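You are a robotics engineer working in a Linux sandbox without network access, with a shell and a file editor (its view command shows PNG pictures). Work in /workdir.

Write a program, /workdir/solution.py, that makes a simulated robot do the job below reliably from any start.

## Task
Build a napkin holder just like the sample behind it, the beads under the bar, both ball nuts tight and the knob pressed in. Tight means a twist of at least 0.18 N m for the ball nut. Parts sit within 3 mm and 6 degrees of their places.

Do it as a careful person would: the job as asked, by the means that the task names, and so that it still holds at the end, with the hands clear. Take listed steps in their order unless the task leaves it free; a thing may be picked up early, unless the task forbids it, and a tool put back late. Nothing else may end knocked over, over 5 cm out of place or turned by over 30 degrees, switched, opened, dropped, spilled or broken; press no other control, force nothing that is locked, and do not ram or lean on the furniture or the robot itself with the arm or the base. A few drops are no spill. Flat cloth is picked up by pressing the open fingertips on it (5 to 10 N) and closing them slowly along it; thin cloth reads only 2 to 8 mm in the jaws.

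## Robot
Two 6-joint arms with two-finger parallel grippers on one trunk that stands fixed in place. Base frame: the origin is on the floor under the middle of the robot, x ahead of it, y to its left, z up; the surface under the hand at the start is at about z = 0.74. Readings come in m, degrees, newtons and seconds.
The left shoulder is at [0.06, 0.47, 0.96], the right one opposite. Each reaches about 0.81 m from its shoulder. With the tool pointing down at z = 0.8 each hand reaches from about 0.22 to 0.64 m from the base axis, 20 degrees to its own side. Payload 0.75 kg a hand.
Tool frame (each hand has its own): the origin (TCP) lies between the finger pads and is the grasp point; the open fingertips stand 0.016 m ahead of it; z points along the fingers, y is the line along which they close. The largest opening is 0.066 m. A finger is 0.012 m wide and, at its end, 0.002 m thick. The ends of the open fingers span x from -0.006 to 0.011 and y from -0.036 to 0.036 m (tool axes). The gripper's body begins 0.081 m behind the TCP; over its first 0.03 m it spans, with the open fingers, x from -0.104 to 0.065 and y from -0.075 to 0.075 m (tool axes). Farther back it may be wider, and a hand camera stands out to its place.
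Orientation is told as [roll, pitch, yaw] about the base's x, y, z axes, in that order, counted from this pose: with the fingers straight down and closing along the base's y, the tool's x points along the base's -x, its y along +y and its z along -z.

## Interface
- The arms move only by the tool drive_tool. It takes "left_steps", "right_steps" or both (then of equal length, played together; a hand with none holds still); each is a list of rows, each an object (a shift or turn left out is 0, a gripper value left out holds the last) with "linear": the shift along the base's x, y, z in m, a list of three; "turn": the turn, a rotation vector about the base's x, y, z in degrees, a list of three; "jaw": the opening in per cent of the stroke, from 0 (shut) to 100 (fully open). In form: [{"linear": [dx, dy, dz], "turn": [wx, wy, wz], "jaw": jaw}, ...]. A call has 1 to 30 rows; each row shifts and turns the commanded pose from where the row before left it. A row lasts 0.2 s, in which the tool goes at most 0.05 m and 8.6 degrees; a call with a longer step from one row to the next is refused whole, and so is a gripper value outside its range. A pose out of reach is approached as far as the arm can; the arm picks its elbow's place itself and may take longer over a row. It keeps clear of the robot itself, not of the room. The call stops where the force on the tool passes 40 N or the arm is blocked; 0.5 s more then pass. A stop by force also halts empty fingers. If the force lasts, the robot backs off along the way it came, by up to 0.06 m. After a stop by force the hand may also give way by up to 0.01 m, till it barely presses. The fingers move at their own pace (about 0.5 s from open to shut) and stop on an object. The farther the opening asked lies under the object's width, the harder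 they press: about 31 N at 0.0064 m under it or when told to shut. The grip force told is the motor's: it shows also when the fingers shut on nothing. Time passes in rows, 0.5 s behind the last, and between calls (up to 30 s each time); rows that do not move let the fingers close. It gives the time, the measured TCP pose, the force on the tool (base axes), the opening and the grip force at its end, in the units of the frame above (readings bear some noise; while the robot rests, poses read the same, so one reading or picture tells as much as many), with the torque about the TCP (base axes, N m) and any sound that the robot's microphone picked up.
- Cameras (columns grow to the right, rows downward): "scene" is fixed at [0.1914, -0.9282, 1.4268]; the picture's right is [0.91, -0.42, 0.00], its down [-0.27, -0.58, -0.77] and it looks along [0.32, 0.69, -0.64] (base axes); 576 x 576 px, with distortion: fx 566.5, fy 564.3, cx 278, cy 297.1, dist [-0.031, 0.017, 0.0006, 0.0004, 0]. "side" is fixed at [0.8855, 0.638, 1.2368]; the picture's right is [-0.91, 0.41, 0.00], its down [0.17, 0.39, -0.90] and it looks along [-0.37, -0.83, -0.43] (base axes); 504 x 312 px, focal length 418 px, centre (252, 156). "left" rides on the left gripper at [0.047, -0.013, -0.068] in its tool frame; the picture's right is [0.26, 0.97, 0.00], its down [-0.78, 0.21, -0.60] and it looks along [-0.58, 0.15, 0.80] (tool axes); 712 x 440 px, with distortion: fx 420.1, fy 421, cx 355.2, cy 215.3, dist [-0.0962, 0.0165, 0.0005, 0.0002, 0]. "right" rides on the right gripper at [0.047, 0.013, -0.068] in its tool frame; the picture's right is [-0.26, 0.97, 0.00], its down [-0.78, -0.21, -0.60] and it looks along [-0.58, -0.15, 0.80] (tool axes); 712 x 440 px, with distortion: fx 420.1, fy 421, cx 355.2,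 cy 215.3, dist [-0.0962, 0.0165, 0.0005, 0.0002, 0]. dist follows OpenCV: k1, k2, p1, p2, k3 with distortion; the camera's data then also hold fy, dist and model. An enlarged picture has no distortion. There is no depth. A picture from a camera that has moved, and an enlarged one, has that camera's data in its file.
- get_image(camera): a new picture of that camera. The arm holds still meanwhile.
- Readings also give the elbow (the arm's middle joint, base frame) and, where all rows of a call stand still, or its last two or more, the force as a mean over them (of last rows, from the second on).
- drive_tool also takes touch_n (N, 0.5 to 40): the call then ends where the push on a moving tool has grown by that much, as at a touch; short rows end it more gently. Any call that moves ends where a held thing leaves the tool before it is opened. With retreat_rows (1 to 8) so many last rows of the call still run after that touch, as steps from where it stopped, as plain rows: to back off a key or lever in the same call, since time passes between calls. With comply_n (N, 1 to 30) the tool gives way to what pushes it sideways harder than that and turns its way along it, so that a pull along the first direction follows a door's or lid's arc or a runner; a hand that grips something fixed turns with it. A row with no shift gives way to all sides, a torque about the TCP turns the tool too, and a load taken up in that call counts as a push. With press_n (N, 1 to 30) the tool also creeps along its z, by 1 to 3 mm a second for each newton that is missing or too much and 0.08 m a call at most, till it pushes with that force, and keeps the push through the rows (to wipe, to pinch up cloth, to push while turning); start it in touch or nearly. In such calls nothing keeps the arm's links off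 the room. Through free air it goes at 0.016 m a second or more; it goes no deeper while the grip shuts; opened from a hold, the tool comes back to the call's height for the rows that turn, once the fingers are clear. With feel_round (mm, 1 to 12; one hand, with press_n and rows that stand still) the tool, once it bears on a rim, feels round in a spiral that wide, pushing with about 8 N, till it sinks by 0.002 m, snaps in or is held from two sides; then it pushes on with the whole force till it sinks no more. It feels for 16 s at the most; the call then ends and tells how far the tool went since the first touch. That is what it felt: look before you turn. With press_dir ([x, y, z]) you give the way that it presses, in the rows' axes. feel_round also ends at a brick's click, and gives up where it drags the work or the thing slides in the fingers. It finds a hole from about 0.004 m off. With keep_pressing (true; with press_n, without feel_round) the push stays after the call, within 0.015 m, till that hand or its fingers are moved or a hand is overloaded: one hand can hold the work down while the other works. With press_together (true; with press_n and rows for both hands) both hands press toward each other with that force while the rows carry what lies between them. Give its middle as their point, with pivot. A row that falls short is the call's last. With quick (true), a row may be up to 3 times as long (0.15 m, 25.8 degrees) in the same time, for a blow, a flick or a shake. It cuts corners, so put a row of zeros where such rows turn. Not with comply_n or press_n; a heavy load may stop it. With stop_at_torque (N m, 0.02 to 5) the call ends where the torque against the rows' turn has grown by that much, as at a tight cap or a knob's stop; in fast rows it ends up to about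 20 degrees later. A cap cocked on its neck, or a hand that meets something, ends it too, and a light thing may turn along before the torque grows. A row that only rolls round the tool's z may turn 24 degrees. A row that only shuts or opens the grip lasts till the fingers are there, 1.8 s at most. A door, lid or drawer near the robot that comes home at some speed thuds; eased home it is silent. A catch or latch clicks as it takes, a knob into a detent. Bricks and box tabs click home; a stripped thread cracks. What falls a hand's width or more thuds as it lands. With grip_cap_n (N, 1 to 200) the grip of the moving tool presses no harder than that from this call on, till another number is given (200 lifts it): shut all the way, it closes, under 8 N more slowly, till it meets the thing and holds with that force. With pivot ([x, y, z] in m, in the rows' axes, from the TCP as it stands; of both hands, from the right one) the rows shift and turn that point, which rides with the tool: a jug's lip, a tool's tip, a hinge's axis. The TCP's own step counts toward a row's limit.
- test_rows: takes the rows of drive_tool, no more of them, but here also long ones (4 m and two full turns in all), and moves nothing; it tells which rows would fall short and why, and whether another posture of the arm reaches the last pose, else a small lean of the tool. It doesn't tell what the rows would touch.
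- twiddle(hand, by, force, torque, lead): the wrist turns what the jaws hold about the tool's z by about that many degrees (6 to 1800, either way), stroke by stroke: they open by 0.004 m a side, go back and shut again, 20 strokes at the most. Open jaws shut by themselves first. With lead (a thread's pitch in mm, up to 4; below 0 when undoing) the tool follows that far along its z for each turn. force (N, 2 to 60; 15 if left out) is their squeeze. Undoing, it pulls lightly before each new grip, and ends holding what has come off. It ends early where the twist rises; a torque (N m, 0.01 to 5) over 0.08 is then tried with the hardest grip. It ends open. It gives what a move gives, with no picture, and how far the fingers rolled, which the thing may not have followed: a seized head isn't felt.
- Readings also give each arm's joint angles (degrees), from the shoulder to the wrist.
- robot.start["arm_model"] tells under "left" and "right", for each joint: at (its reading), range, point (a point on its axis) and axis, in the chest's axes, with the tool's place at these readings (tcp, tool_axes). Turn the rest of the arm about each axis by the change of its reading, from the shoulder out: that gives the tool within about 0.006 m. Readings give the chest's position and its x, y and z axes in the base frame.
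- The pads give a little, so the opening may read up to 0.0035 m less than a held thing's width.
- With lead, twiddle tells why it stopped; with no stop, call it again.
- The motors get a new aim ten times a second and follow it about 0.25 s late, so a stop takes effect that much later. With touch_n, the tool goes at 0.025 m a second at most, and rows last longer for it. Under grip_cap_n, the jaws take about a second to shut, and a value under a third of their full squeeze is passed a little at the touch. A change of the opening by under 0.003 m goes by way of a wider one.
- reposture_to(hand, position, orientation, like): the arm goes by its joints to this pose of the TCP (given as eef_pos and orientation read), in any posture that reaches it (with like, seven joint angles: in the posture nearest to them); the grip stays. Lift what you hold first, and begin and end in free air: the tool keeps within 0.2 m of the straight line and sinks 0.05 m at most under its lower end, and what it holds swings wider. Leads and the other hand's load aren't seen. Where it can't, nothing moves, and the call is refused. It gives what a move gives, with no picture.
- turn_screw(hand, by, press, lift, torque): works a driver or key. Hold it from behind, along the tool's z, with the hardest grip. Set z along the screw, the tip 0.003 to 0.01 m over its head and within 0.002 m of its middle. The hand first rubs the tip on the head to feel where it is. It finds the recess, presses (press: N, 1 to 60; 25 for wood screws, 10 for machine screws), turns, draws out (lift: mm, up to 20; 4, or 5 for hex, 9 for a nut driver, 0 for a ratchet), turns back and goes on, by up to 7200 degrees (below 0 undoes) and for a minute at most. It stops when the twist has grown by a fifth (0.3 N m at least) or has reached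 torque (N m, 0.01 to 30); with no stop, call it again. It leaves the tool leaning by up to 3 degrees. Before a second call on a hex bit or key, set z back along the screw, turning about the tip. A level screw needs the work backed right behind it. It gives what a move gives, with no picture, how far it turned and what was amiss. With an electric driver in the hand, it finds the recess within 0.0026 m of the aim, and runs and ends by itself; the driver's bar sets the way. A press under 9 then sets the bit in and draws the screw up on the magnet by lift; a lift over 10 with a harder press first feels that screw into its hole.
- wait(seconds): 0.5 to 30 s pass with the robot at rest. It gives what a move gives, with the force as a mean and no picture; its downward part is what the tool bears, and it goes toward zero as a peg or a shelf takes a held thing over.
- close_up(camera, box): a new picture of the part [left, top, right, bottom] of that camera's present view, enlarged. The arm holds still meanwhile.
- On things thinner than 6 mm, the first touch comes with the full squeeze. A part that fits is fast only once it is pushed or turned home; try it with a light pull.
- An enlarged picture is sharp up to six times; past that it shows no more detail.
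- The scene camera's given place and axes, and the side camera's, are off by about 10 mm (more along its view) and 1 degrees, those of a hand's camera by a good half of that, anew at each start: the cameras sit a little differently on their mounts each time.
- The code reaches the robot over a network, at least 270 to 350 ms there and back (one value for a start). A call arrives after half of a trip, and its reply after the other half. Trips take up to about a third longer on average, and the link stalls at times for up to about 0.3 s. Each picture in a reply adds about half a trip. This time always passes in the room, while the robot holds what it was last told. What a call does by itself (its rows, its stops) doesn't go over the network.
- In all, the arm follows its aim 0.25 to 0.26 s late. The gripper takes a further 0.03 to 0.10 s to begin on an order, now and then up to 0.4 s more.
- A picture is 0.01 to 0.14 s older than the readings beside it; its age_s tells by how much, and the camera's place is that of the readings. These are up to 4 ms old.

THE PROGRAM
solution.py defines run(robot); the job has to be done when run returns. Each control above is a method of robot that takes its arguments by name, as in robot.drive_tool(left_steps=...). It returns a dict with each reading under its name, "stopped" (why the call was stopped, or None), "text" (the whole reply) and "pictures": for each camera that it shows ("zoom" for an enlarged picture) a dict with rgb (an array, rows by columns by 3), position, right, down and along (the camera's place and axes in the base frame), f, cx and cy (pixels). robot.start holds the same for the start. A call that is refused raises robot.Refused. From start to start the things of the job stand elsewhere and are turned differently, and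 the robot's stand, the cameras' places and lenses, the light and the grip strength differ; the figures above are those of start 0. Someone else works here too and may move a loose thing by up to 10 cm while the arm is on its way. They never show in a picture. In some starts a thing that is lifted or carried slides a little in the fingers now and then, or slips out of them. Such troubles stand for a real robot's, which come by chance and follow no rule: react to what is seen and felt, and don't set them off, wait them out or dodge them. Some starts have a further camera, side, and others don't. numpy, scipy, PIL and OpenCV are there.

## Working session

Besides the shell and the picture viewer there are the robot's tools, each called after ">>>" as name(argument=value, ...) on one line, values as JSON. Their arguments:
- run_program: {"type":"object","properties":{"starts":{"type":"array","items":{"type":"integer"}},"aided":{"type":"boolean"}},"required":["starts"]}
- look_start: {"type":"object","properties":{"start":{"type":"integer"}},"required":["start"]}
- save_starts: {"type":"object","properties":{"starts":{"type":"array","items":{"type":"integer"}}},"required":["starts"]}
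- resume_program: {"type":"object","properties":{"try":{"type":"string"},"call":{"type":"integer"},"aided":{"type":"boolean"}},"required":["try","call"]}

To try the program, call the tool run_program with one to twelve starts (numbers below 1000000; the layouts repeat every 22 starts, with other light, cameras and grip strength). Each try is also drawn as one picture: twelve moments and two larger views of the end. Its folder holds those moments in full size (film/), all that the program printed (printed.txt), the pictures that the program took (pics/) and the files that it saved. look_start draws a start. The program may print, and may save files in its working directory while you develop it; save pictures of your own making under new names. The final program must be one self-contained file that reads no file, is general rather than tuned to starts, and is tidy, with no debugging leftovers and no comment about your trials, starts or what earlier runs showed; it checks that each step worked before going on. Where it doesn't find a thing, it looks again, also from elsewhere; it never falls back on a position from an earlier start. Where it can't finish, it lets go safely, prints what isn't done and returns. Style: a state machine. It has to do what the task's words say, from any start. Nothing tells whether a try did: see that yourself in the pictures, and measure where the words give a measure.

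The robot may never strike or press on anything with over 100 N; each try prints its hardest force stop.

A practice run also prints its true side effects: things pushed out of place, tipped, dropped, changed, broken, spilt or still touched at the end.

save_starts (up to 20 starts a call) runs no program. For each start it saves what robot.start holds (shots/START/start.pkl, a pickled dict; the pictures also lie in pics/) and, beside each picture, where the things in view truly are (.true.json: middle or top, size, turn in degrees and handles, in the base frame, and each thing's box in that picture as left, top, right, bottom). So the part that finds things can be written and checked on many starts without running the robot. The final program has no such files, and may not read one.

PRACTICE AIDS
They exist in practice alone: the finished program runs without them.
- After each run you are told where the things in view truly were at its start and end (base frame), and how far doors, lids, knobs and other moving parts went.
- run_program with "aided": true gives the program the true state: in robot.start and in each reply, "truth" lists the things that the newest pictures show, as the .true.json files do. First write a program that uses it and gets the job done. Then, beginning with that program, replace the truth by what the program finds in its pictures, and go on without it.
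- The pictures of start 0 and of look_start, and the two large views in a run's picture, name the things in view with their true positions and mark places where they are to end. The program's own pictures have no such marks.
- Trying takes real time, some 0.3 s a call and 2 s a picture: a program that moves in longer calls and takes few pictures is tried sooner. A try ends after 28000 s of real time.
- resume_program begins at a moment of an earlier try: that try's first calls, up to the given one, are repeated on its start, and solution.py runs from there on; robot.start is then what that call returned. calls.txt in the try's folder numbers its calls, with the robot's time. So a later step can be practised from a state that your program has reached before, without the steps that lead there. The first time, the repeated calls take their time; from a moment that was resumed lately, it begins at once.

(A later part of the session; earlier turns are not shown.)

```bash
cd /workdir; for s in 6; do echo == $s; grep -v '^travel\|^line' runs/011_start$s/out.txt | tail -n +10 | cut -c1-220 | sed 's/  */ /g'; done
```

```text
== 6
look 22 prepick [('rack', 0.75, 124, 6)]
find spindle 0.85 109 [ 0.55 0.72 0.55 -0.06 -0.04 0.01]
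settle 3 calls [-0.02 -0.22 1.03 -0.22 0.1 -0.27]
at [ 1.43 -0.37 -0.39 -0.04 -0.05 -0.36]
grip w 11.7 f 21.6 F [-0.6 -0.3 3.3] 
look 30 gripped []
look 33 lifted [('base', 0.86, 276, 17)]
inhand 0.54 98 [ 0.34 1.22 -1.03 -0.67 -0.28 0.4 ]
look 38 preplace [('base', 0.98, 242, 5)]
inhand 0.75 108 [ 0.29 0.37 1.5 0.87 1.75 -0.26]
settle 1 calls [-0. -0.22 0.83 0.27 -0.26 0.18]
look 41 above [('base', 0.98, 248, 1)]
down [ 1.67 -2.04 11.19] F [-0.9 -0.3 6. ] w 11.7 [] 
down [ 2.88 -3.01 10.68] F [-0.6 1.5 7.7] w 11.7 [] 
look 44 down [('base', 0.96, 248, 1)]
grip w 25.4 f 0.0 F [1.1 0. 1.9] 
look 47 after [('base', 0.95, 234, 3)]
settle 3 calls [-0.09 -0.09 -2.44 0.37 0.45 0.87]
look 52 prepress [('base', 0.93, 323, 5)]
press 8 [ 3.2 -3.79 1.69] [ 1. -2.6 7.7] [] t 90.6
press 14 [ 6.75 -7.06 1.35] [ 2.3 -2.1 11.6] [] t 92.4
press 20 [ 10.23 -10.54 1.25] [ 0.8 -1.4 18.2] [] t 94.2
press 28 [ 14.76 -15.49 -0.05] [ 0.2 -1.7 23. ] [] t 96.0
look 58 after []
look 60 prepick [('rack', 0.77, 139, 4)]
find spindle 0.82 97 [-0.09 0.62 0.38 0.1 -0.04 0.04]
settle 1 calls [ 0.02 0.51 -2.2 0.02 0.09 -0.02]
at [ 0.93 0.54 1.01 0.15 -0.13 -0.19]
grip w 11.9 f 22.2 F [ 1.1 -0.1 2.6] 
look 65 gripped []
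look 68 lifted [('base', 0.61, 199, 6), ('rack', 0.95, 71, 5)]
inhand 0.68 114 [ 0.37 1.49 -1.39 0.07 0.05 0.12]
look 70 preplace [('base', 0.88, 268, 12)]
inhand 0.65 66 [-0.2 -0.38 2.13 -2. -0.1 0.63]
settle 3 calls [ 2.42 -4.41 7.55 -0.84 -3.45 0.52]
look 75 above [('base', 0.72, 276, 77)]
down [ 7.85 -10.11 22.72] F [-4. 2.1 20. ] w 0.2 [] 
down [ 9.47 -12.36 22. ] F [-2.1 1.2 19.5] w 0.2 [] 
look 78 down [('base', 0.66, 299, 74)]
grip w 25.3 f 0.0 F [-2.3 -0.8 18.5] 
look 81 after [('base', 0.87, 371, 154)]
settle 3 calls [ 0.57 0.1 -0.67 -0.07 -0.28 0.48]
look 86 prepress [('base', 0.58, 430, 86)]
press 22 [ 3.36 -1.89 -14.61] [ 0.9 -0.9 7.1] [] t 146.0
look 89 after [('base', 0.44, 408, 'rej')]
look 91 prepick [('base', 0.81, 80, 7), ('rack', 0.71, 99, 4)]
find spindle 0.82 107 [-0.39 0.44 0.54 0.14 -0.07 0.15]
settle 1 calls [-0.43 0.69 -0.86 -0.01 -0.3 -0.11]
at [-0.15 2.13 0.18 0.19 -0.43 -0.06]
grip w 11.5 f 22.1 F [-2.7 1.7 2.4] 
look 96 gripped []
look 99 lifted [('base', 0.68, 131, 10)]
inhand 0.77 100 [ 0.53 1.07 0.24 -0.12 -0.45 -0.03]
look 101 preplace [('base', 0.55, 130, 53)]
inhand 0.75 104 [-0.32 -0.05 0.29 0.34 2.01 -0.13]
settle 3 calls [ 0.56 -1.64 1.54 0.32 0.42 -0.11]
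look 106 above [('base', 0.5, 121, 39)]
down [ 3.06 -4.84 12.16] F [0.1 1.3 6.1] w 11.4 [] 
down [ 4.61 -6.52 12.15] F [-1.7 1.9 9.5] w 11.4 [] 
look 109 down [('base', 0.49, 119, 'rej')]
grip w 25.5 f 0.1 F [ 0.8 -1. 1.4] 
look 112 after [('base', 0.7, 292, 47)]
settle 1 calls [0.34 0.46 1.04 0.1 0.19 0.58]
look 115 prepress [('base', 0.39, 350, 'rej')]
press 8 [ 3.87 -3.63 1.33] [0.1 0.4 6.5] [] t 191.0
press 14 [ 7.54 -7.33 0.81] [ 0.4 -0.6 13.1] [] t 192.8
press 20 [ 12.14 -10.58 0.43] [ 0.3 -1. 17.6] [] t 194.6
press 28 [ 18.7 -15.83 -1.27] [ 1.8 -0.8 23.6] [] t 196.4
look 121 after [('base', 0.36, 535, 'rej')]
look 123 prepick [('rack', 0.85, 247, 10)]
find spindle 0.84 110 [-0.1 0.1 0.4 0.05 -0.13 -0.03]
settle 0 calls [ 0.29 -0.07 1.41 0.02 -0.44 -0.29]
at [ 0.87 1.11 -0.82 0.24 -0.55 0.1 ]
grip w 11.5 f 22.2 F [ 0.7 -0.7 1. ] 
look 127 gripped []
look 130 lifted [('base', 0.37, 213, 'rej'), ('rack', 0.83, 184, 5)]
inhand 0.78 106 [ 0.62 0.81 0.6 0.37 1.66 -0.14]
look 132 preplace [('base', 0.51, 158, 38)]
inhand 0.75 106 [-0.29 0.01 0.42 0.1 0.37 -0.03]
settle 3 calls [ 0.16 -0.61 -0.37 0. 0.32 0.56]
look 137 above [('base', 0.44, 151, 'rej')]
down [ 2.38 -2.63 10.77] F [-0.5 0.8 5.9] w 11.5 [] 
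down [ 3.41 -4.11 10.57] F [-1.2 3.4 10.2] w 11.5 [] 
look 140 down [('base', 0.49, 168, 'rej')]
grip w 26.5 f 0.1 F [-0.1 -1.1 1.3] 
look 143 after [('base', 0.63, 356, 66)]
settle 3 calls [-0.57 -0.85 0.34 0.23 0.11 0.61]
look 148 prepress [('base', 0.42, 328, 'rej')]
press 22 [ 1.23 -1.02 -19.69] [ 0.9 -1.1 1.3] [] t 243.8
look 151 after [('base', 0.35, 371, 'rej')]
look 154 prepick []
find rail 0.94 200 [-0.21 0.15 -1.46 0.01 0.13 -0.1 ]
settle 0 calls [ 0.46 -0.22 -0.15 -0.23 0.09 -0.69]
at [-0.1 0.01 0.12 -0.17 0.17 -0.75]
grip w 21.8 f 22.1 F [1.5 0. 7.5] 
look 159 gripped []
look 162 lifted []
inhand 0.85 184 [-1.26 1.12 0.73 1.14 -0.21 -0.02]
```

```bash
cd /workdir; for s in 28 50; do echo == $s; grep -v '^travel\|^line\|^left\|^chest' runs/011_start$s/out.txt | tail -n +5 | cut -c1-420 | sed 's/  */ /g'; done; ls runs/011*/pics/*zoom.png
```

```text
== 28
look 12 prepick [('base', 0.99, 118, 10)]
find nut 1.0 64 [-0.91 -3.42 4.02 -0. 0. 0.11]
settle 0 calls [ 0.1 -0.2 0.59 -0.29 -0. -0.46]
at [-0.53 0.34 1.29 -0.24 0.06 -0.51]
grip w 23.5 f 23.9 F [0. 0. 1.2] 
look 17 gripped []
look 20 lifted [('base', 0.92, 251, 2)]
inhand 1.0 43 [ 1.34 2.53 -0.84 0.25 -0.31 0.01]
look 25 preplace [('base', 0.98, 198, 3)]
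inhand 0.94 43 [ 0.37 -0.12 -0.04 -0.02 -0.11 -0.01]
settle 3 calls [ 0.52 0.42 0.21 -0.15 0.18 -0.29]
look 30 above [('base', 0.96, 200, 1)]
down [ 0.91 1.42 16.48] F [0.7 0.2 6.7] w 23.5 [] 
down [ 2.4 2.9 15.18] F [2.1 0.6 7. ] w 23.5 [] 
down [ 3.73 4.18 13.32] F [3.6 1.9 7. ] w 23.5 [] 
look 34 down [('base', 0.97, 207, 2)]
twiddle t=125 [-0.09 1.75 6.77] F [ 0.8 1.1 -0.1] w 57.4 ['fingers rolled: 424.0', 'strokes: 8'] {'fingers rolled': 424.0, 'strokes': 8}
look 36 tw [('base', 0.94, 133, 9)]
time: 124.6
right_eef_pos: [0.3961, -0.1491, 0.87]
right_orientation: [-2.5, -1.2, -106.1]
right_force: [0.8, 1.1, -0.1]
right_mean force: [1.43, 0.79, 0.25]
right_moment: [-0.04, 0.05, 0.04]
right_gripper_width: 0.0574
right_finger_force: 0.1
right_joint angles: [43.0, 29.4, 0.0, 84.7, 1.7, 68.3, 148.4]
right_elbow: [0.2054, -0.3321, 1.1925]
fingers rolled: 424.0
strokes: 8
twiddle t=206 [ 3.27 1.25 -14.22] F [-0.5 -0.6 1.5] w 66.2 ['fingers rolled: 541.0', 'strokes: 5'] {'fingers rolled': 541.0, 'strokes': 5}
look 38 tw [('base', 0.72, 96, 69)]
twiddle t=276 [ 4.11 0.45 -40.24] F [0.5 0.4 3.8] w 14.9 the grip shut on nothing ['fingers rolled: 2.0', 'strokes: 2', 'stopped: the grip shut on nothing'] {'fingers rolled': 2.0, 'strokes': 2}
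look 40 tw [('base', 0.48, 63, 'rej')]
twiddle t=318 [ 2.86 -0.51 -41.38] F [-1. -1.6 0.3] w 10.9 the grip shut on nothing ['fingers rolled: 160.0', 'strokes: 3', 'stopped: the grip shut on nothing'] {'fingers rolled': 160.0, 'strokes': 3}
look 42 tw [('base', 0.1, 115, 'rej')]
grip w 49.4 f 0.0 F [-0.6 -1. 0.7] 
look 45 after [('base', 0.24, 171, 'rej')]
== 50
look 12 [('rack', 0.89, 617, 4)]
look 14 [('rack', 0.91, 558, 2)]
look 16 [('base', 0.98, 207, 3), ('rack', 0.88, 668, 9)]
look 18 [('base', 0.91, 482, 5)]
look 20 [('base', 0.97, 472, 2), ('rack', 0.99, 157, 2)]
look 22 prepick [('rack', 0.97, 257, 9)]
find bead 0.91 105 [-0.69 -0.71 1.06 -0.11 -0.1 0.12]
settle 1 calls [-0.12 0.59 0.49 -0.1 -0.23 0.61]
at [ 1.14 0.38 -0.8 0.01 -0.4 0.45]
grip w 17.4 f 21.3 F [ 0.4 -1.5 0.5] 
look 28 gripped []
look 31 lifted [('rack', 0.9, 467, 3)]
inhand 0.89 78 [ 2.49 0.39 -1.26 0.56 2.65 0.02]
look 36 preplace [('base', 0.96, 208, 2)]
inhand 0.86 79 [-0.18 -0.04 0.43 0.66 0.16 -0.05]
settle 3 calls [ 2.06 -1.06 6.72 -0.05 -0.12 -0.48]
look 41 above [('base', 0.95, 210, 3)]
down [ 1.63 -0.67 93.55] F [ 0.7 -0.2 7.6] w 17.4 [] 
look 43 down [('base', 0.97, 204, 1)]
down [ 1.86 -0.73 45.68] F [ 1.2 -2.3 2.2] w 16.7 [] 
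down [ 1.74 -0.28 6.63] F [ 1. -1.8 1.8] w 16.7 [] 
down [ 1.65 -0.19 1.74] F [ 0.2 -0.3 6.7] w 16.7 [] 
look 47 down [('base', 0.86, 163, 43)]
grip w 29.8 f 0.1 F [ 1.7 -2. 10.3] 
look 50 after [('base', 0.96, 289, 59)]
look 52 prepick [('rack', 0.89, 116, 16)]
find plate 0.94 70 [-1.19 0.36 -0.72 0.03 0.02 0.31]
settle 3 calls [ 0.79 0.27 1.39 0.19 0.07 -0.3 ]
at [ 2.11 -0.19 1.27 0.13 -0.21 -0.36]
grip w 5.0 f 21.0 F [ 0.3 -1.2 5.6] 
look 60 gripped []
look 63 lifted [('base', 0.53, 88, 2), ('rack', 0.89, 190, 9)]
inhand 0.95 74 [-0.01 1.54 0.48 -0.23 -0.32 0.35]
look 69 prepick []
find bar 0.94 180 [ 0.65 0.54 -2.17 0.41 0.24 -0.14]
settle 3 calls [-0.27 0.24 -0.07 -0.22 0.64 -0.31]
at [ 1.18 0.94 1.17 -0.16 0.46 -0.29]
grip w 23.5 f 21.0 F [-1.6 -2.5 3.8] 
look 77 gripped []
look 80 lifted []
inhand 0.94 166 [-1.46 -1.25 -0.06 -1.62 0.41 0.16]
look 85 preplace [('base', 0.98, 210, 43)]
inhand 0.94 165 [ 0.2 -0.02 0.18 0.25 0.03 0.04]
settle 3 calls [-0.67 -0.89 -3.32 0.05 0.15 -0.4 ]
look 90 above [('base', 0.98, 207, 24)]
down [-0.04 0.7 77.86] F [0.1 1. 6.6] w 23.5 [] 
look 92 down [('base', 0.99, 210, 15)]
down [ 0.25 1.22 37.98] F [1.7 0.4 5. ] w 23.5 [] 
down [-0.12 1.26 7.53] F [2.2 1. 3.2] w 23.5 [] 
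down [-0.39 1.07 -1.15] F [1.9 1.5 2.2] w 23.5 [] 
look 96 down [('base', 0.95, 164, 9)]
grip w 39.3 f 0.0 F [-0.1 -1.9 1.2] 
look 99 after [('base', 0.89, 343, 19), ('rack', 0.96, 202, 61)]
look 101 prepick []
find knob 0.63 27 [ 2.54 -1.97 -0.06 0.05 0.01 -0. ]
settle 0 calls [ 0.68 0.13 0.14 -0.06 -0.14 -0.09]
at [ 0.42 0.96 0.31 -0.03 0.01 -0.14]
grip w 20.3 f 20.6 F [ 1.6 -0.9 2.9] 
look 106 gripped []
look 109 lifted []
inhand 0.38 22 [ 0.11 -0.08 0.02 -0.32 -0.84 -0. ]
runs/011_start28/pics/017_zoom.png
runs/011_start28/pics/027_zoom.png
runs/011_start28/pics/028_zoom.png
runs/011_start28/pics/029_zoom.png
runs/011_start28/pics/059_zoom.png
runs/011_start50/pics/031_zoom.png
runs/011_start50/pics/042_zoom.png
runs/011_start50/pics/043_zoom.png
runs/011_start50/pics/044_zoom.png
runs/011_start50/pics/068_zoom.png
runs/011_start50/pics/082_zoom.png
runs/011_start50/pics/083_zoom.png
runs/011_start50/pics/084_zoom.png
runs/011_start50/pics/089_zoom.png
runs/011_start50/pics/103_zoom.png
runs/011_start50/pics/104_zoom.png
runs/011_start50/pics/105_zoom.png
runs/011_start50/pics/127_zoom.png
runs/011_start50/pics/136_zoom.png
runs/011_start50/pics/137_zoom.png
runs/011_start50/pics/138_zoom.png
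runs/011_start6/pics/030_zoom.png
runs/011_start6/pics/044_zoom.png
runs/011_start6/pics/045_zoom.png
runs/011_start6/pics/046_zoom.png
runs/011_start6/pics/187_zoom.png
runs/011_start6/pics/195_zoom.png
runs/011_start6/pics/196_zoom.png
runs/011_start6/pics/197_zoom.png
```

```bash
cd /workdir; ls; ls runs; wc -l src/*.py exp/*.py tools/*.py
```

```text
exp
pics
runs
shots
solution.py
src
start0
tools
view
003_start0
004_start0
005_start0
005_start1
005_start6
005_start8
006_start6
007_start6
008_start6
009_start6
010_start6
011_start28
011_start50
011_start6
  164 src/a_geometry.py
  383 src/b_vision.py
  115 src/c_shapes.py
   73 src/d_calibration.py
   36 src/dev_log.py
  172 src/e_arm.py
   54 exp/calib.py
  134 exp/common.py
   37 exp/e1.py
   18 exp/e2.py
   47 exp/e3.py
   62 tools/lib.py
   17 tools/logs.py
   12 tools/m.py
    8 tools/m2.py
   17 tools/mont.py
   24 tools/t_cal.py
   32 tools/t_cal2.py
   27 tools/t_ekf.py
   36 tools/t_fing.py
   12 tools/t_fing0.py
   28 tools/t_fric.py
   10 tools/t_fric2.py
   13 tools/t_g.py
    8 tools/t_geo.py
   11 tools/t_j.py
   11 tools/t_kin.py
   28 tools/t_pnp.py
   32 tools/t_sp.py
   16 tools/t_top.py
   19 tools/t_v.py
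   21 tools/truth.py
 1677 total
```

```bash
cd /workdir; cat src/a_geometry.py src/b_vision.py
```

```text
import itertools
import math

import cv2
import numpy as np
from scipy.optimize import least_squares
from scipy.spatial import ConvexHull
from scipy.spatial.transform import Rotation

cv2.setNumThreads(1)

# ---------------------------------------------------------------- rigid motions

UP = np.array([0.0, 0.0, 1.0])
TOOL_DOWN = np.diag([-1.0, 1.0, -1.0])
DEG = math.pi / 180
MM = 0.001
PIXEL_ORIGIN = 0.0


def vec(*values):
    return np.array(values, float)


def norm(v):
    return float(np.linalg.norm(v))


def unit(v):
    return np.asarray(v, float) / (np.linalg.norm(v, axis=-1, keepdims=True) + 1e-12)


def wrap(angle, period=2 * math.pi):
    return (angle + period / 2) % period - period / 2


def rot(rotvec):
    return cv2.Rodrigues(np.asarray(rotvec, float))[0]


def rotvec(R):
    return Rotation.from_matrix(R).as_rotvec()


def rot_x(a):
    c, s = math.cos(a), math.sin(a)
    return np.array([[1, 0, 0], [0, c, -s], [0, s, c]])


def rot_y(a):
    c, s = math.cos(a), math.sin(a)
    return np.array([[c, 0, s], [0, 1, 0], [-s, 0, c]])


def rot_z(a):
    c, s = math.cos(a), math.sin(a)
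    return np.array([[c, -s, 0], [s, c, 0], [0, 0, 1]])


def pose(p=(0, 0, 0), R=None):
    T = np.eye(4)
    T[:3, 3] = p
    if R is not None:
        T[:3, :3] = R
    return T


def inv(T):
    return pose(-T[:3, :3].T @ T[:3, 3], T[:3, :3].T)


def apply(T, points):
    return np.asarray(points, float) @ T[:3, :3].T + T[:3, 3]


def shifted(T, shift):
    return pose(T[:3, 3] + shift, T[:3, :3])


def nudged(T, step):
    """T shifted by step[:3] and turned about its own origin by step[3:], both in the outer axes."""
    return pose(T[:3, 3] + step[:3], rot(step[3:]) @ T[:3, :3])


def difference(A, B):
    """The step that nudges B into A."""
    return np.r_[A[:3, 3] - B[:3, 3], rotvec(A[:3, :3] @ B[:3, :3].T)]


def yaw_of(T):
    return math.atan2(T[1, 0], T[0, 0])


def heading(a):
    return vec(math.cos(a), math.sin(a), 0)


def turn_between(a, b):
    """The least rotation that takes direction a to direction b."""
    axis = np.cross(a, b)
    return rot(unit(axis) * math.atan2(norm(axis), float(np.dot(a, b))))


def tool_axes(yaw, tilt=0.0, lean=0.0):
    """Fingers down; the camera looks toward yaw, the fingertips are tilted that way and leant to its left."""
    return rot_z(yaw) @ rot_y(-tilt) @ rot_x(lean) @ TOOL_DOWN


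# ---------------------------------------------------------------- arm kinematics


class Kinematics:
    """Waist, shoulder, elbow and a spherical wrist; angles in radians, counted alike for both arms."""

    def __init__(self, model, chest):
        points = np.array(model["point"], float)
        at = np.array(model["at"], float) * DEG
        self.shoulder = np.round(points[1] + chest, 3)
        upper = points[3] - points[1]
        self.upper = norm(upper)
        self.crank = math.atan2(norm(upper[:2]), upper[2]) - at[1]
        self.fore = norm(points[5] - points[3])
        self.hand = norm(np.array(model["tcp"]) - points[5])
        side = math.copysign(1, model["axis"][0][2])
        self.signs = vec(side, 1, 1, side, 1, side)
        limits = np.array(model["range"], float)[[0, 1, 3, 4, 5, 6]] * DEG
        self.low, self.high = limits[:, 0], limits[:, 1]

    def from_reading(self, angles):
        return np.array(angles, float)[[0, 1, 3, 4, 5, 6]] * DEG * self.signs

    def chain(self, q):
        """The tool's pose, and a point on each joint's axis with that axis."""
        waist = rot_z(q[0])
        elbow = self.shoulder + waist @ rot_y(q[1] + self.crank) @ UP * self.upper
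        fore = waist @ rot_y(q[1] + q[2])
        wrist = elbow + fore[:, 2] * self.fore
        rolled = fore @ rot_z(q[3])
        R = rolled @ rot_y(q[4]) @ rot_z(q[5])
        points = np.array([self.shoulder, self.shoulder, elbow, wrist, wrist, wrist])
        axes = np.array([UP, waist[:, 1], waist[:, 1], fore[:, 2], rolled[:, 1], R[:, 2]])
        return pose(wrist + R[:, 2] * self.hand, R), points, axes

    def forward(self, q):
        return self.chain(q)[0]

    def jacobian(self, q):
        T, points, axes = self.chain(q)
        return np.vstack([np.cross(axes, T[:3, 3] - points).T, axes.T])

    def inverse(self, T):
        """Joint angles with the elbow up and the wrist bent down, or None beyond the arm's length."""
        d = T[:3, 3] - T[:3, 2] * self.hand - self.shoulder
        span = norm(d)
        if not 0.05 < span < self.upper + self.fore:
            return None
        at_shoulder = math.acos((self.upper ** 2 + span ** 2 - self.fore ** 2) / (2 * self.upper * span))
        at_elbow = math.acos((self.upper ** 2 + self.fore ** 2 - span ** 2) / (2 * self.upper * self.fore))
        q0 = math.atan2(d[1], d[0])
        q1 = math.atan2(norm(d[:2]), d[2]) - at_shoulder - self.crank
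        q2 = math.pi - at_elbow + self.crank
        W = (rot_z(q0) @ rot_y(q1 + q2)).T @ T[:3, :3]
        return vec(q0, q1, q2, math.atan2(W[1, 2], W[0, 2]), math.acos(min(1.0, max(-1.0, W[2, 2]))),
                   math.atan2(W[2, 1], -W[2, 0]))


# ---------------------------------------------------------------- shapes


def box_corners(low, high):
    return np.array([[x, y, z] for x in (low[0], high[0]) for y in (low[1], high[1]) for z in (low[2], high[2])], float)


class Shape:
    """What a camera can see of a rigid thing: sharp edges, round surfaces, and convex solids that hide what lies behind."""

    def __init__(self):
        self.edges = np.zeros((0, 4, 3))      # point, tangent, and the normals of the two faces that meet there
        self.darker = np.zeros((0, 3))        # the side on which an edge is known to be the darker
        self.rounds = []                      # (axis position, rows of radius, height, radial and axial normal)
        self.balls = []                       # (centre, radius, lowest z, highest z)
        self.solids = []                      # corner points of convex pieces
        self._planes = None

    def _add(self, points, tangents, first, second, darker=0.0):
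        rows = np.stack([np.broadcast_to(a, points.shape) for a in (points, tangents, first, second)], 1)
        self.edges = np.concatenate([self.edges, rows])
        self.darker = np.concatenate([self.darker, np.broadcast_to(darker, points.shape)])
        return self

    def line(self, a, b, first, second, step=0.002, darker=0.0):
        a, b = np.asarray(a, float), np.asarray(b, float)
        n = max(2, int(norm(b - a) / step))
        return self._add(a + np.outer((np.arange(n) + 0.5) / n, b - a), unit(b - a), first, second, darker)

    def circle(self, centre, radius, facing=1, hole=False, dark=True, n=20):
        a = np.arange(n) * 2 * math.pi / n
        out = np.c_[np.cos(a), np.sin(a), np.zeros(n)]
        return self._add(centre + out * radius, np.cross(UP, out), UP * facing, UP * facing if hole else out,
                         -out if hole and dark else 0.0)

    def box(self, low, high, bottom=True, step=0.002, solid=True):
        ends = np.array([low, high], float)
        axes = np.eye(3)
        for k in range(3):
            i, j = (k + 1) % 3, (k + 2) % 3
            for si in (0, 1):
                for sj in (0, 1):
                    a, b = ends.copy()
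                    a[i] = b[i] = ends[si, i]
                    a[j] = b[j] = ends[sj, j]
                    if bottom or k == 2 or a[2] > ends[0, 2]:
                        self.line(a, b, axes[i] * (2 * si - 1), axes[j] * (2 * sj - 1), step)
        if solid:
            self.solids.append(box_corners(low, high))
        return self

    def round(self, profile, at=(0, 0, 0), step=0.001):
        """A surface turned about z through the profile's (radius, height) points, from the bottom up."""
        profile = np.array(profile, float)
        for a, b in zip(profile, profile[1:]):
            n = max(1, int(norm(b - a) / step))
            outward = unit(vec(b[1] - a[1], a[0] - b[0]))
            rows = np.c_[a + np.outer((np.arange(n) + 0.5) / n, b - a), np.tile(outward, (n, 1))]
            if self.rounds and np.array_equal(self.rounds[-1][0], at):
                rows = np.vstack([self.rounds.pop()[1], rows])
            self.rounds.append((np.array(at, float), rows))
        return self

    def ball(self, centre, radius, low=-1.0, high=1.0):
        self.balls.append((np.array(centre, float), radius, low, high))
        return self

    def post(self, radius, low, high, at=(0, 0, 0), top_radius=None):
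        """A round solid about z."""
        a = np.arange(10) * math.pi / 5
        ring = np.c_[np.cos(a), np.sin(a), np.zeros(10)]
        self.solids.append(np.vstack([ring * radius + UP * low, ring * (top_radius or radius) + UP * high]) + at)
        return self

    def planes(self):
        if self._planes is None:
            self._planes = [np.unique(np.round(ConvexHull(s).equations, 6), axis=0) for s in self.solids]
        return self._planes

    def outline(self, eye):
        """Points on the contours seen from eye, the normals across them, and whether the darker side is known."""
        P, tangent, first, second = self.edges.transpose(1, 0, 2)
        look = unit(eye - P)
        front = np.maximum((first * look).sum(1), (second * look).sum(1)) > 0.08
        across = unit(np.cross(tangent, look))
        points, normals, signs = [P[front]], [across[front]], [-np.sign((across * self.darker).sum(1))[front]]
        for at, rows in self.rounds:
            e = eye - at
            r, z, nr, nz = rows.T
            c = (nr * r + nz * (z - e[2])) / (nr * norm(e[:2]) + 1e-9)
            seen = np.abs(c) < 1
            for side in (-1, 1):
                a = math.atan2(e[1], e[0]) + side * np.arccos(c[seen])
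                out = np.c_[np.cos(a), np.sin(a), np.zeros(len(a))]
                points.append(at + out * r[seen, None] + np.outer(z[seen], UP))
                normals.append(out * nr[seen, None] + np.outer(nz[seen], UP))
        for centre, radius, low, high in self.balls:
            d = eye - centre
            u = unit(np.cross(d, vec(0.31, 0.53, 0.79)))
            a = np.arange(64) * math.pi / 32
            s = radius / norm(d)
            out = (np.outer(np.cos(a), u) + np.outer(np.sin(a), np.cross(unit(d), u))) * math.sqrt(max(0, 1 - s * s)) + unit(d) * s
            on = centre + out * radius
            keep = (on[:, 2] > low) & (on[:, 2] < high)
            points.append(on[keep])
            normals.append(out[keep])
        points, normals = np.vstack(points), np.vstack(normals)
        return points, normals, np.r_[signs[0], np.zeros(len(points) - len(signs[0]))]

    def hides(self, eye, points, margin, clear=0.0015):
        """Which points are out of eye's sight behind the solids, these grown by margin."""
        hidden = np.zeros(len(points), bool)
        rays = points - eye
        length = np.linalg.norm(rays, axis=1)
        for corners, planes in zip(self.solids, self.planes()):
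            centre = corners.mean(0) - eye
            near = np.flatnonzero(centre @ centre - (rays @ centre / length) ** 2
                                  < (np.linalg.norm(corners - eye - centre, axis=1).max() + abs(margin)) ** 2)
            if not len(near):
                continue
            rate = rays[near] @ planes[:, :3].T
            rate[np.abs(rate) < 1e-12] = 1e-12
            t = (margin - planes[:, 3] - planes[:, :3] @ eye) / rate
            enter = np.where(rate < 0, t, -np.inf).max(1)
            leave = np.where(rate > 0, t, np.inf).min(1)
            hidden[near] |= (enter < leave) & (leave > 0) & (enter < 1 - (clear + 2 * max(margin, 0)) / length[near])
        return hidden


# ---------------------------------------------------------------- pictures

TRUST = 0.15    # neighbouring contour points share their errors, so each counts as this much of a measurement


class View:
    """A picture and the pose of the camera that took it."""

    def __init__(self, picture):
        self.rgb = np.ascontiguousarray(picture["rgb"])
        self.height, self.width = self.rgb.shape[:2]
        self.f = vec(picture["f"], picture.get("fy") or picture["f"])
        self.centre = vec(picture["cx"], picture["cy"]) - PIXEL_ORIGIN
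        self.dist = np.array(picture["dist"] if picture.get("dist") is not None else np.zeros(5), float)
        u, _, vt = np.linalg.svd(np.c_[picture["right"], picture["down"], picture["along"]])
        self.T = pose(picture["position"], u @ vt)
        self.smooth = cv2.GaussianBlur(self.rgb.astype(np.float32), (0, 0), 0.7)
        self.blind = np.zeros((self.height, self.width), bool)
        self._maps = {}

    def pixels(self, local):
        """Where points given in the camera's axes fall in the picture."""
        xy = local[:, :2] / np.maximum(local[:, 2:], 1e-3)
        if self.dist.any():
            k1, k2, p1, p2, k3 = self.dist
            x, y = xy.T
            r2 = np.minimum(x * x + y * y, 2.0)
            xy = xy * (1 + r2 * (k1 + r2 * (k2 + r2 * k3)))[:, None] + np.c_[
                2 * p1 * x * y + p2 * (r2 + 2 * x * x), p1 * (r2 + 2 * y * y) + 2 * p2 * x * y]
        return xy * self.f + self.centre

    def project(self, points):
        return self.pixels(apply(inv(self.T), np.atleast_2d(points)))

    def rays(self, pixels):
        K = np.array([[self.f[0], 0, self.centre[0]], [0, self.f[1], self.centre[1]], [0, 0, 1]])
        xy = cv2.undistortPoints(np.asarray(pixels, float).reshape(-1, 1, 2), K, self.dist)[:, 0]
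        return unit(np.c_[xy, np.ones(len(xy))]) @ self.T[:3, :3].T

    def on_level(self, pixels, z):
        rays = self.rays(pixels)
        return self.T[:3, 3] + rays * ((z - self.T[2, 3]) / rays[:, 2])[:, None]

    def shows(self, pixels, border=3):
        inside = ((pixels >= border) & (pixels < (self.width - border - 1, self.height - border - 1))).all(1)
        u, v = np.round(pixels[inside]).astype(int).T
        inside[inside] = ~self.blind[v, u]
        return inside

    def sample(self, pixels):
        grid = np.asarray(pixels, np.float32)
        flat = grid.ndim == 2
        grid = grid[:, None] if flat else grid
        values = cv2.remap(self.smooth, grid[..., 0], grid[..., 1], cv2.INTER_LINEAR, borderMode=cv2.BORDER_REPLICATE)
        return values[:, 0] if flat else values

    def edge_maps(self, step):
        """How surely an edge of each of eight directions lies near each place, on a grid of step pixels."""
        if step not in self._maps:
            self._maps[step] = edge_maps(self.smooth, step)
        return self._maps[step]


def contrast(change, level):
    """The strength of a colour change relative to the brightness around it; a change of hue counts the more."""
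    relative = change / (level + 14)
    grey = relative.mean(-1)
    return np.sqrt(grey ** 2 + 2.0 * ((relative - grey[..., None]) ** 2).sum(-1)), grey


def edge_maps(image, step):
    level = cv2.blur(image, (7, 7))
    gx, gy = (cv2.Sobel(image, cv2.CV_32F, i, 1 - i, scale=1 / 8) / (level + 14) for i in (1, 0))
    gx, gy = (np.dstack([g.mean(2), 1.4 * (g - g.mean(2, keepdims=True))]) for g in (gx, gy))
    xx, yy, xy = (gx * gx).sum(2), (gy * gy).sum(2), (gx * gy).sum(2)
    strength = np.sqrt(xx + yy)
    strength = np.maximum(strength - cv2.blur(strength, (9, 9)), 0)
    strength = strength ** 2 / (strength ** 2 + 0.02 ** 2)
    direction = np.arctan2(2 * xy, xx - yy)
    maps = []
    for k in range(8):
        layer = strength * np.maximum(np.cos(direction - k * math.pi / 4), 0) ** 2
        layer = cv2.dilate(layer.astype(np.float32), np.ones((step | 1, step | 1), np.uint8))
        maps.append(cv2.GaussianBlur(layer, (0, 0), 0.5 * step)[::step, ::step])
    return np.array(maps)


class Fit:
    """The result of matching shapes to a picture."""

    def __init__(self, T, information, support, count, cost, pull=np.zeros(6)):
        self.T, self.information, self.support, self.count, self.cost = T, information, support, count, cost
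        self.pull = pull

    def measurement(self):
        """The pose that the picture alone tells, and its covariance."""
        covariance = np.linalg.inv(self.information + np.linalg.inv(spread(0.05, 30)))
        return nudged(self.T, covariance @ self.pull), covariance / TRUST

    @property
    def merit(self):
        return (self.support - 0.35) * self.count - self.cost


def contour(view, members, T, others=(), spacing=4.0):
    """The visible contour of members (shape, pose within T): points in T's axes, pixel normals, darker sides, owners."""
    to_camera = inv(view.T) @ T
    eye = inv(to_camera)[:3, 3]
    rows = []
    for owner, (shape, M) in enumerate(members):
        P, N, sign = shape.outline(apply(inv(M), eye))
        rows.append(np.c_[apply(M, P), N @ M[:3, :3].T, sign, np.full(len(P), owner)])
    rows = np.vstack(rows)
    local = apply(to_camera, rows[:, :3])
    pixels = view.pixels(local)
    keep = (local[:, 2] > 0.02) & view.shows(pixels)
    rows, local, pixels = rows[keep], local[keep], pixels[keep]
    normals = unit((rows[:, 3:6] @ to_camera[:3, :3].T)[:, :2])
    cell = np.c_[pixels // spacing, np.arctan2(normals[:, 1], normals[:, 0]) // 0.8] @ vec(1e6, 1e2, 1)
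    keep = np.sort(np.unique(cell, return_index=True)[1])
    rows, normals = rows[keep], normals[keep]
    hidden = np.zeros(len(rows), bool)
    for shape, M in members:
        hidden |= shape.hides(apply(inv(M), eye), apply(inv(M), rows[:, :3]), -0.0003)
    for shape, M, margin in others:
        back = inv(M) @ T
        hidden |= shape.hides(apply(back, eye), apply(back, rows[:, :3]), margin)
    return rows[~hidden, :3], normals[~hidden], rows[~hidden, 6], rows[~hidden, 7].astype(int)


def edge_candidates(view, pixels, normals, signs, reach):
    """Offsets along each normal at which the picture has an edge, and how much each is to be believed."""
    offsets = np.arange(-reach - 4, reach + 5, dtype=np.float32)
    line = pixels[:, None] + normals[:, None] * offsets[None, :, None]
    along = np.c_[-normals[:, 1], normals[:, 0]][:, None] * 0.9
    ahead, behind = view.sample(line + along), view.sample(line - along)
    colours = (view.sample(line) + ahead + behind) / 3
    level = cv2.blur(colours, (7, 1))[:, 1:-1]
    strength, grey = contrast((colours[:, 2:] - colours[:, :-2]) / 2, level)
    sideways = contrast((ahead - behind)[:, 1:-1] / 1.8, level)[0]
    left, mid, right = strength[:, 2:-4], strength[:, 3:-3], strength[:, 4:-2]
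    sharp = np.maximum(mid - np.minimum(strength[:, :-6], strength[:, 6:]), 0)
    belief = sharp ** 2 / (sharp ** 2 + 0.018 ** 2) * (0.6 + 0.4 * np.tanh(sharp / 0.1))
    belief *= (mid >= left) & (mid > right) & (grey[:, 3:-3] * signs[:, None] >= 0) & (sideways[:, 3:-3] < 0.8 * mid)
    belief *= view.shows(line[:, 4:-4].reshape(-1, 2), 1).reshape(belief.shape)
    return offsets[4:-4] + 0.5 * (left - right) / np.minimum(left - 2 * mid + right, -1e-9) * (belief > 0), belief


def pixel_rates(view, T, points, normals):
    """How far each point moves along its pixel normal as T is nudged."""
    world = apply(T, points)
    local = apply(inv(view.T), world)
    pixels = view.pixels(local)
    rate = np.stack([((view.pixels(local + axis * 1e-5) - pixels) * normals).sum(1) / 1e-5 for axis in np.eye(3)], 1)
    rate = rate @ view.T[:3, :3].T
    return pixels, np.c_[rate, np.cross(world - T[:3, 3], rate)]


def refine(view, members, T, prior, covariance, others=(), reaches=(9, 5, 3), spacing=4.0):
    """Slide the members' pose from T onto the picture's edges, held by a prior pose with that covariance."""
    precision = np.linalg.inv(covariance)
    result = Fit(T, np.zeros((6, 6)), 0.0, 0, 0.0)
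    for reach in reaches:
        points, normals, signs, _ = contour(view, members, T, others, spacing)
        if len(points) < 6:
            return result
        pixels, J = pixel_rates(view, T, points, normals)
        offsets, belief = edge_candidates(view, pixels, normals, signs, reach)
        away, step = difference(T, prior), np.zeros(6)
        for width in np.geomspace(reach * 0.6, max(0.8, reach * 0.22), 6):
            miss = offsets - (J @ step)[:, None]
            like = belief * np.exp(-0.5 * (miss / width) ** 2)
            total = like.sum(1)
            weight = total / (total + 0.15) / (width ** 2 + 0.5)
            information = (J * weight[:, None]).T @ J
            pull = J.T @ (weight * (like * miss).sum(1) / (total + 1e-9))
            step += np.linalg.solve(information + precision, pull - precision @ (away + step))
        T = nudged(T, step)
        close = (belief * np.exp(-0.5 * ((offsets - (J @ step)[:, None]) / 1.2) ** 2)).max(1)
        away = difference(T, prior)
        result = Fit(T, information, float(np.minimum(close / 0.6, 1).mean()), len(points),
                     0.5 * away @ precision @ away, precision @ away)
    return result


def search(view, members, T, covariance, others=(), most=3, step=3):
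    """Poses near T at which the members' contour, shifted, turned and scaled as a whole, lies on the picture's edges."""
    points, normals, _, _ = contour(view, members, T, others, 7.0)
    if len(points) < 6:
        return []
    pick = np.linspace(0, len(points) - 1, min(len(points), 160)).astype(int)
    points, normals = points[pick], normals[pick]
    pixels, Ju = pixel_rates(view, T, points, vec(1, 0))
    Jv = pixel_rates(view, T, points, vec(0, 1))[1]
    J = np.stack([Ju, Jv], 1)
    mean = J.mean(0)
    root = np.linalg.cholesky(covariance)
    _, spread, modes = np.linalg.svd((J - mean).reshape(-1, 6) @ root / math.sqrt(len(points)), full_matrices=False)
    shift_covariance = mean @ covariance @ mean.T + np.eye(2)
    span = np.minimum(np.ceil(3 * np.sqrt(np.diag(shift_covariance)) / step).astype(int), 40)
    maps = np.pad(view.edge_maps(step), ((0, 0), (90, 90), (90, 90)))
    layer = np.round(np.arctan2(normals[:, 1], normals[:, 0]) / (math.pi / 8)).astype(int) % 8
    windows = np.lib.stride_tricks.sliding_window_view(maps, (2 * span[1] + 1, 2 * span[0] + 1), (1, 2))
    shifts = np.stack(np.meshgrid(np.arange(-span[0], span[0] + 1), np.arange(-span[1], span[1] + 1)), -1) * step
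    penalty = 0.004 * np.einsum("...i,ij,...j", shifts, np.linalg.inv(shift_covariance), shifts)
    counts = [min(int(2.2 * s / (1.1 * step) + 0.5), limit) for s, limit in zip(spread, (4, 3, 1))]
    found = []
    for amounts in itertools.product(*(np.linspace(-2.2, 2.2, 2 * n + 1) if n else [0.0] for n in counts)):
        bend = root @ (modes[:3].T @ amounts)
        moved = pixels + (J - mean) @ bend
        u, v = np.clip(np.round(moved / step).astype(int) + 90 - span, 0, np.array(windows.shape[2:0:-1]) - 1).T
        score = windows[layer, v, u].mean(0) - penalty - 0.004 * np.dot(amounts, amounts)
        best = np.unravel_index(score.argmax(), score.shape)
        found.append((score[best], moved + shifts[best]))
    poses, taken = [], []
    for _, moved in sorted(found, key=lambda item: -item[0]):
        if all(np.abs(moved - other).mean() > 1.5 * step for other in taken):
            taken.append(moved)
            guess = T
            for _ in range(2):
                now = view.project(apply(guess, points))
                A = J.reshape(-1, 6) / 4
                guess = nudged(guess, np.linalg.solve(A.T @ A + np.linalg.inv(covariance), A.T @ (moved - now).ravel() / 4
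                                                      - np.linalg.solve(covariance, difference(guess, T))))
            poses.append(guess)
            if len(poses) == most:
                break
    return poses


def locate(view, members, T, covariance, others=(), wide=True):
    """The pose near T that best explains the picture."""
    guesses = [T] + (search(view, members, T, covariance, others) if wide else [])
    fits = [refine(view, members, guess, T, covariance, others, (7, 4), 6.0) for guess in guesses]
    return refine(view, members, max(fits, key=lambda fit: fit.merit).T, T, covariance, others, (3, 3), 3.0)


def spread(shift, turn, about=None, T=None):
    """A covariance of nudges from their sizes in m and degrees; with about, T turns about that point instead."""
    C = np.diag(np.r_[np.broadcast_to(shift, 3), np.broadcast_to(turn, 3) * DEG] ** 2)
    return C if about is None else carried(C, about, T[:3, 3])


def lever(start, end):
    """Maps a nudge about the point start to the same motion as a nudge about the point end."""
    A = np.eye(6)
    A[:3, 3:] = np.cross(np.eye(3), end - start).T
    return A


def carried(covariance, start, end):
    return lever(start, end) @ covariance @ lever(start, end).T
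```

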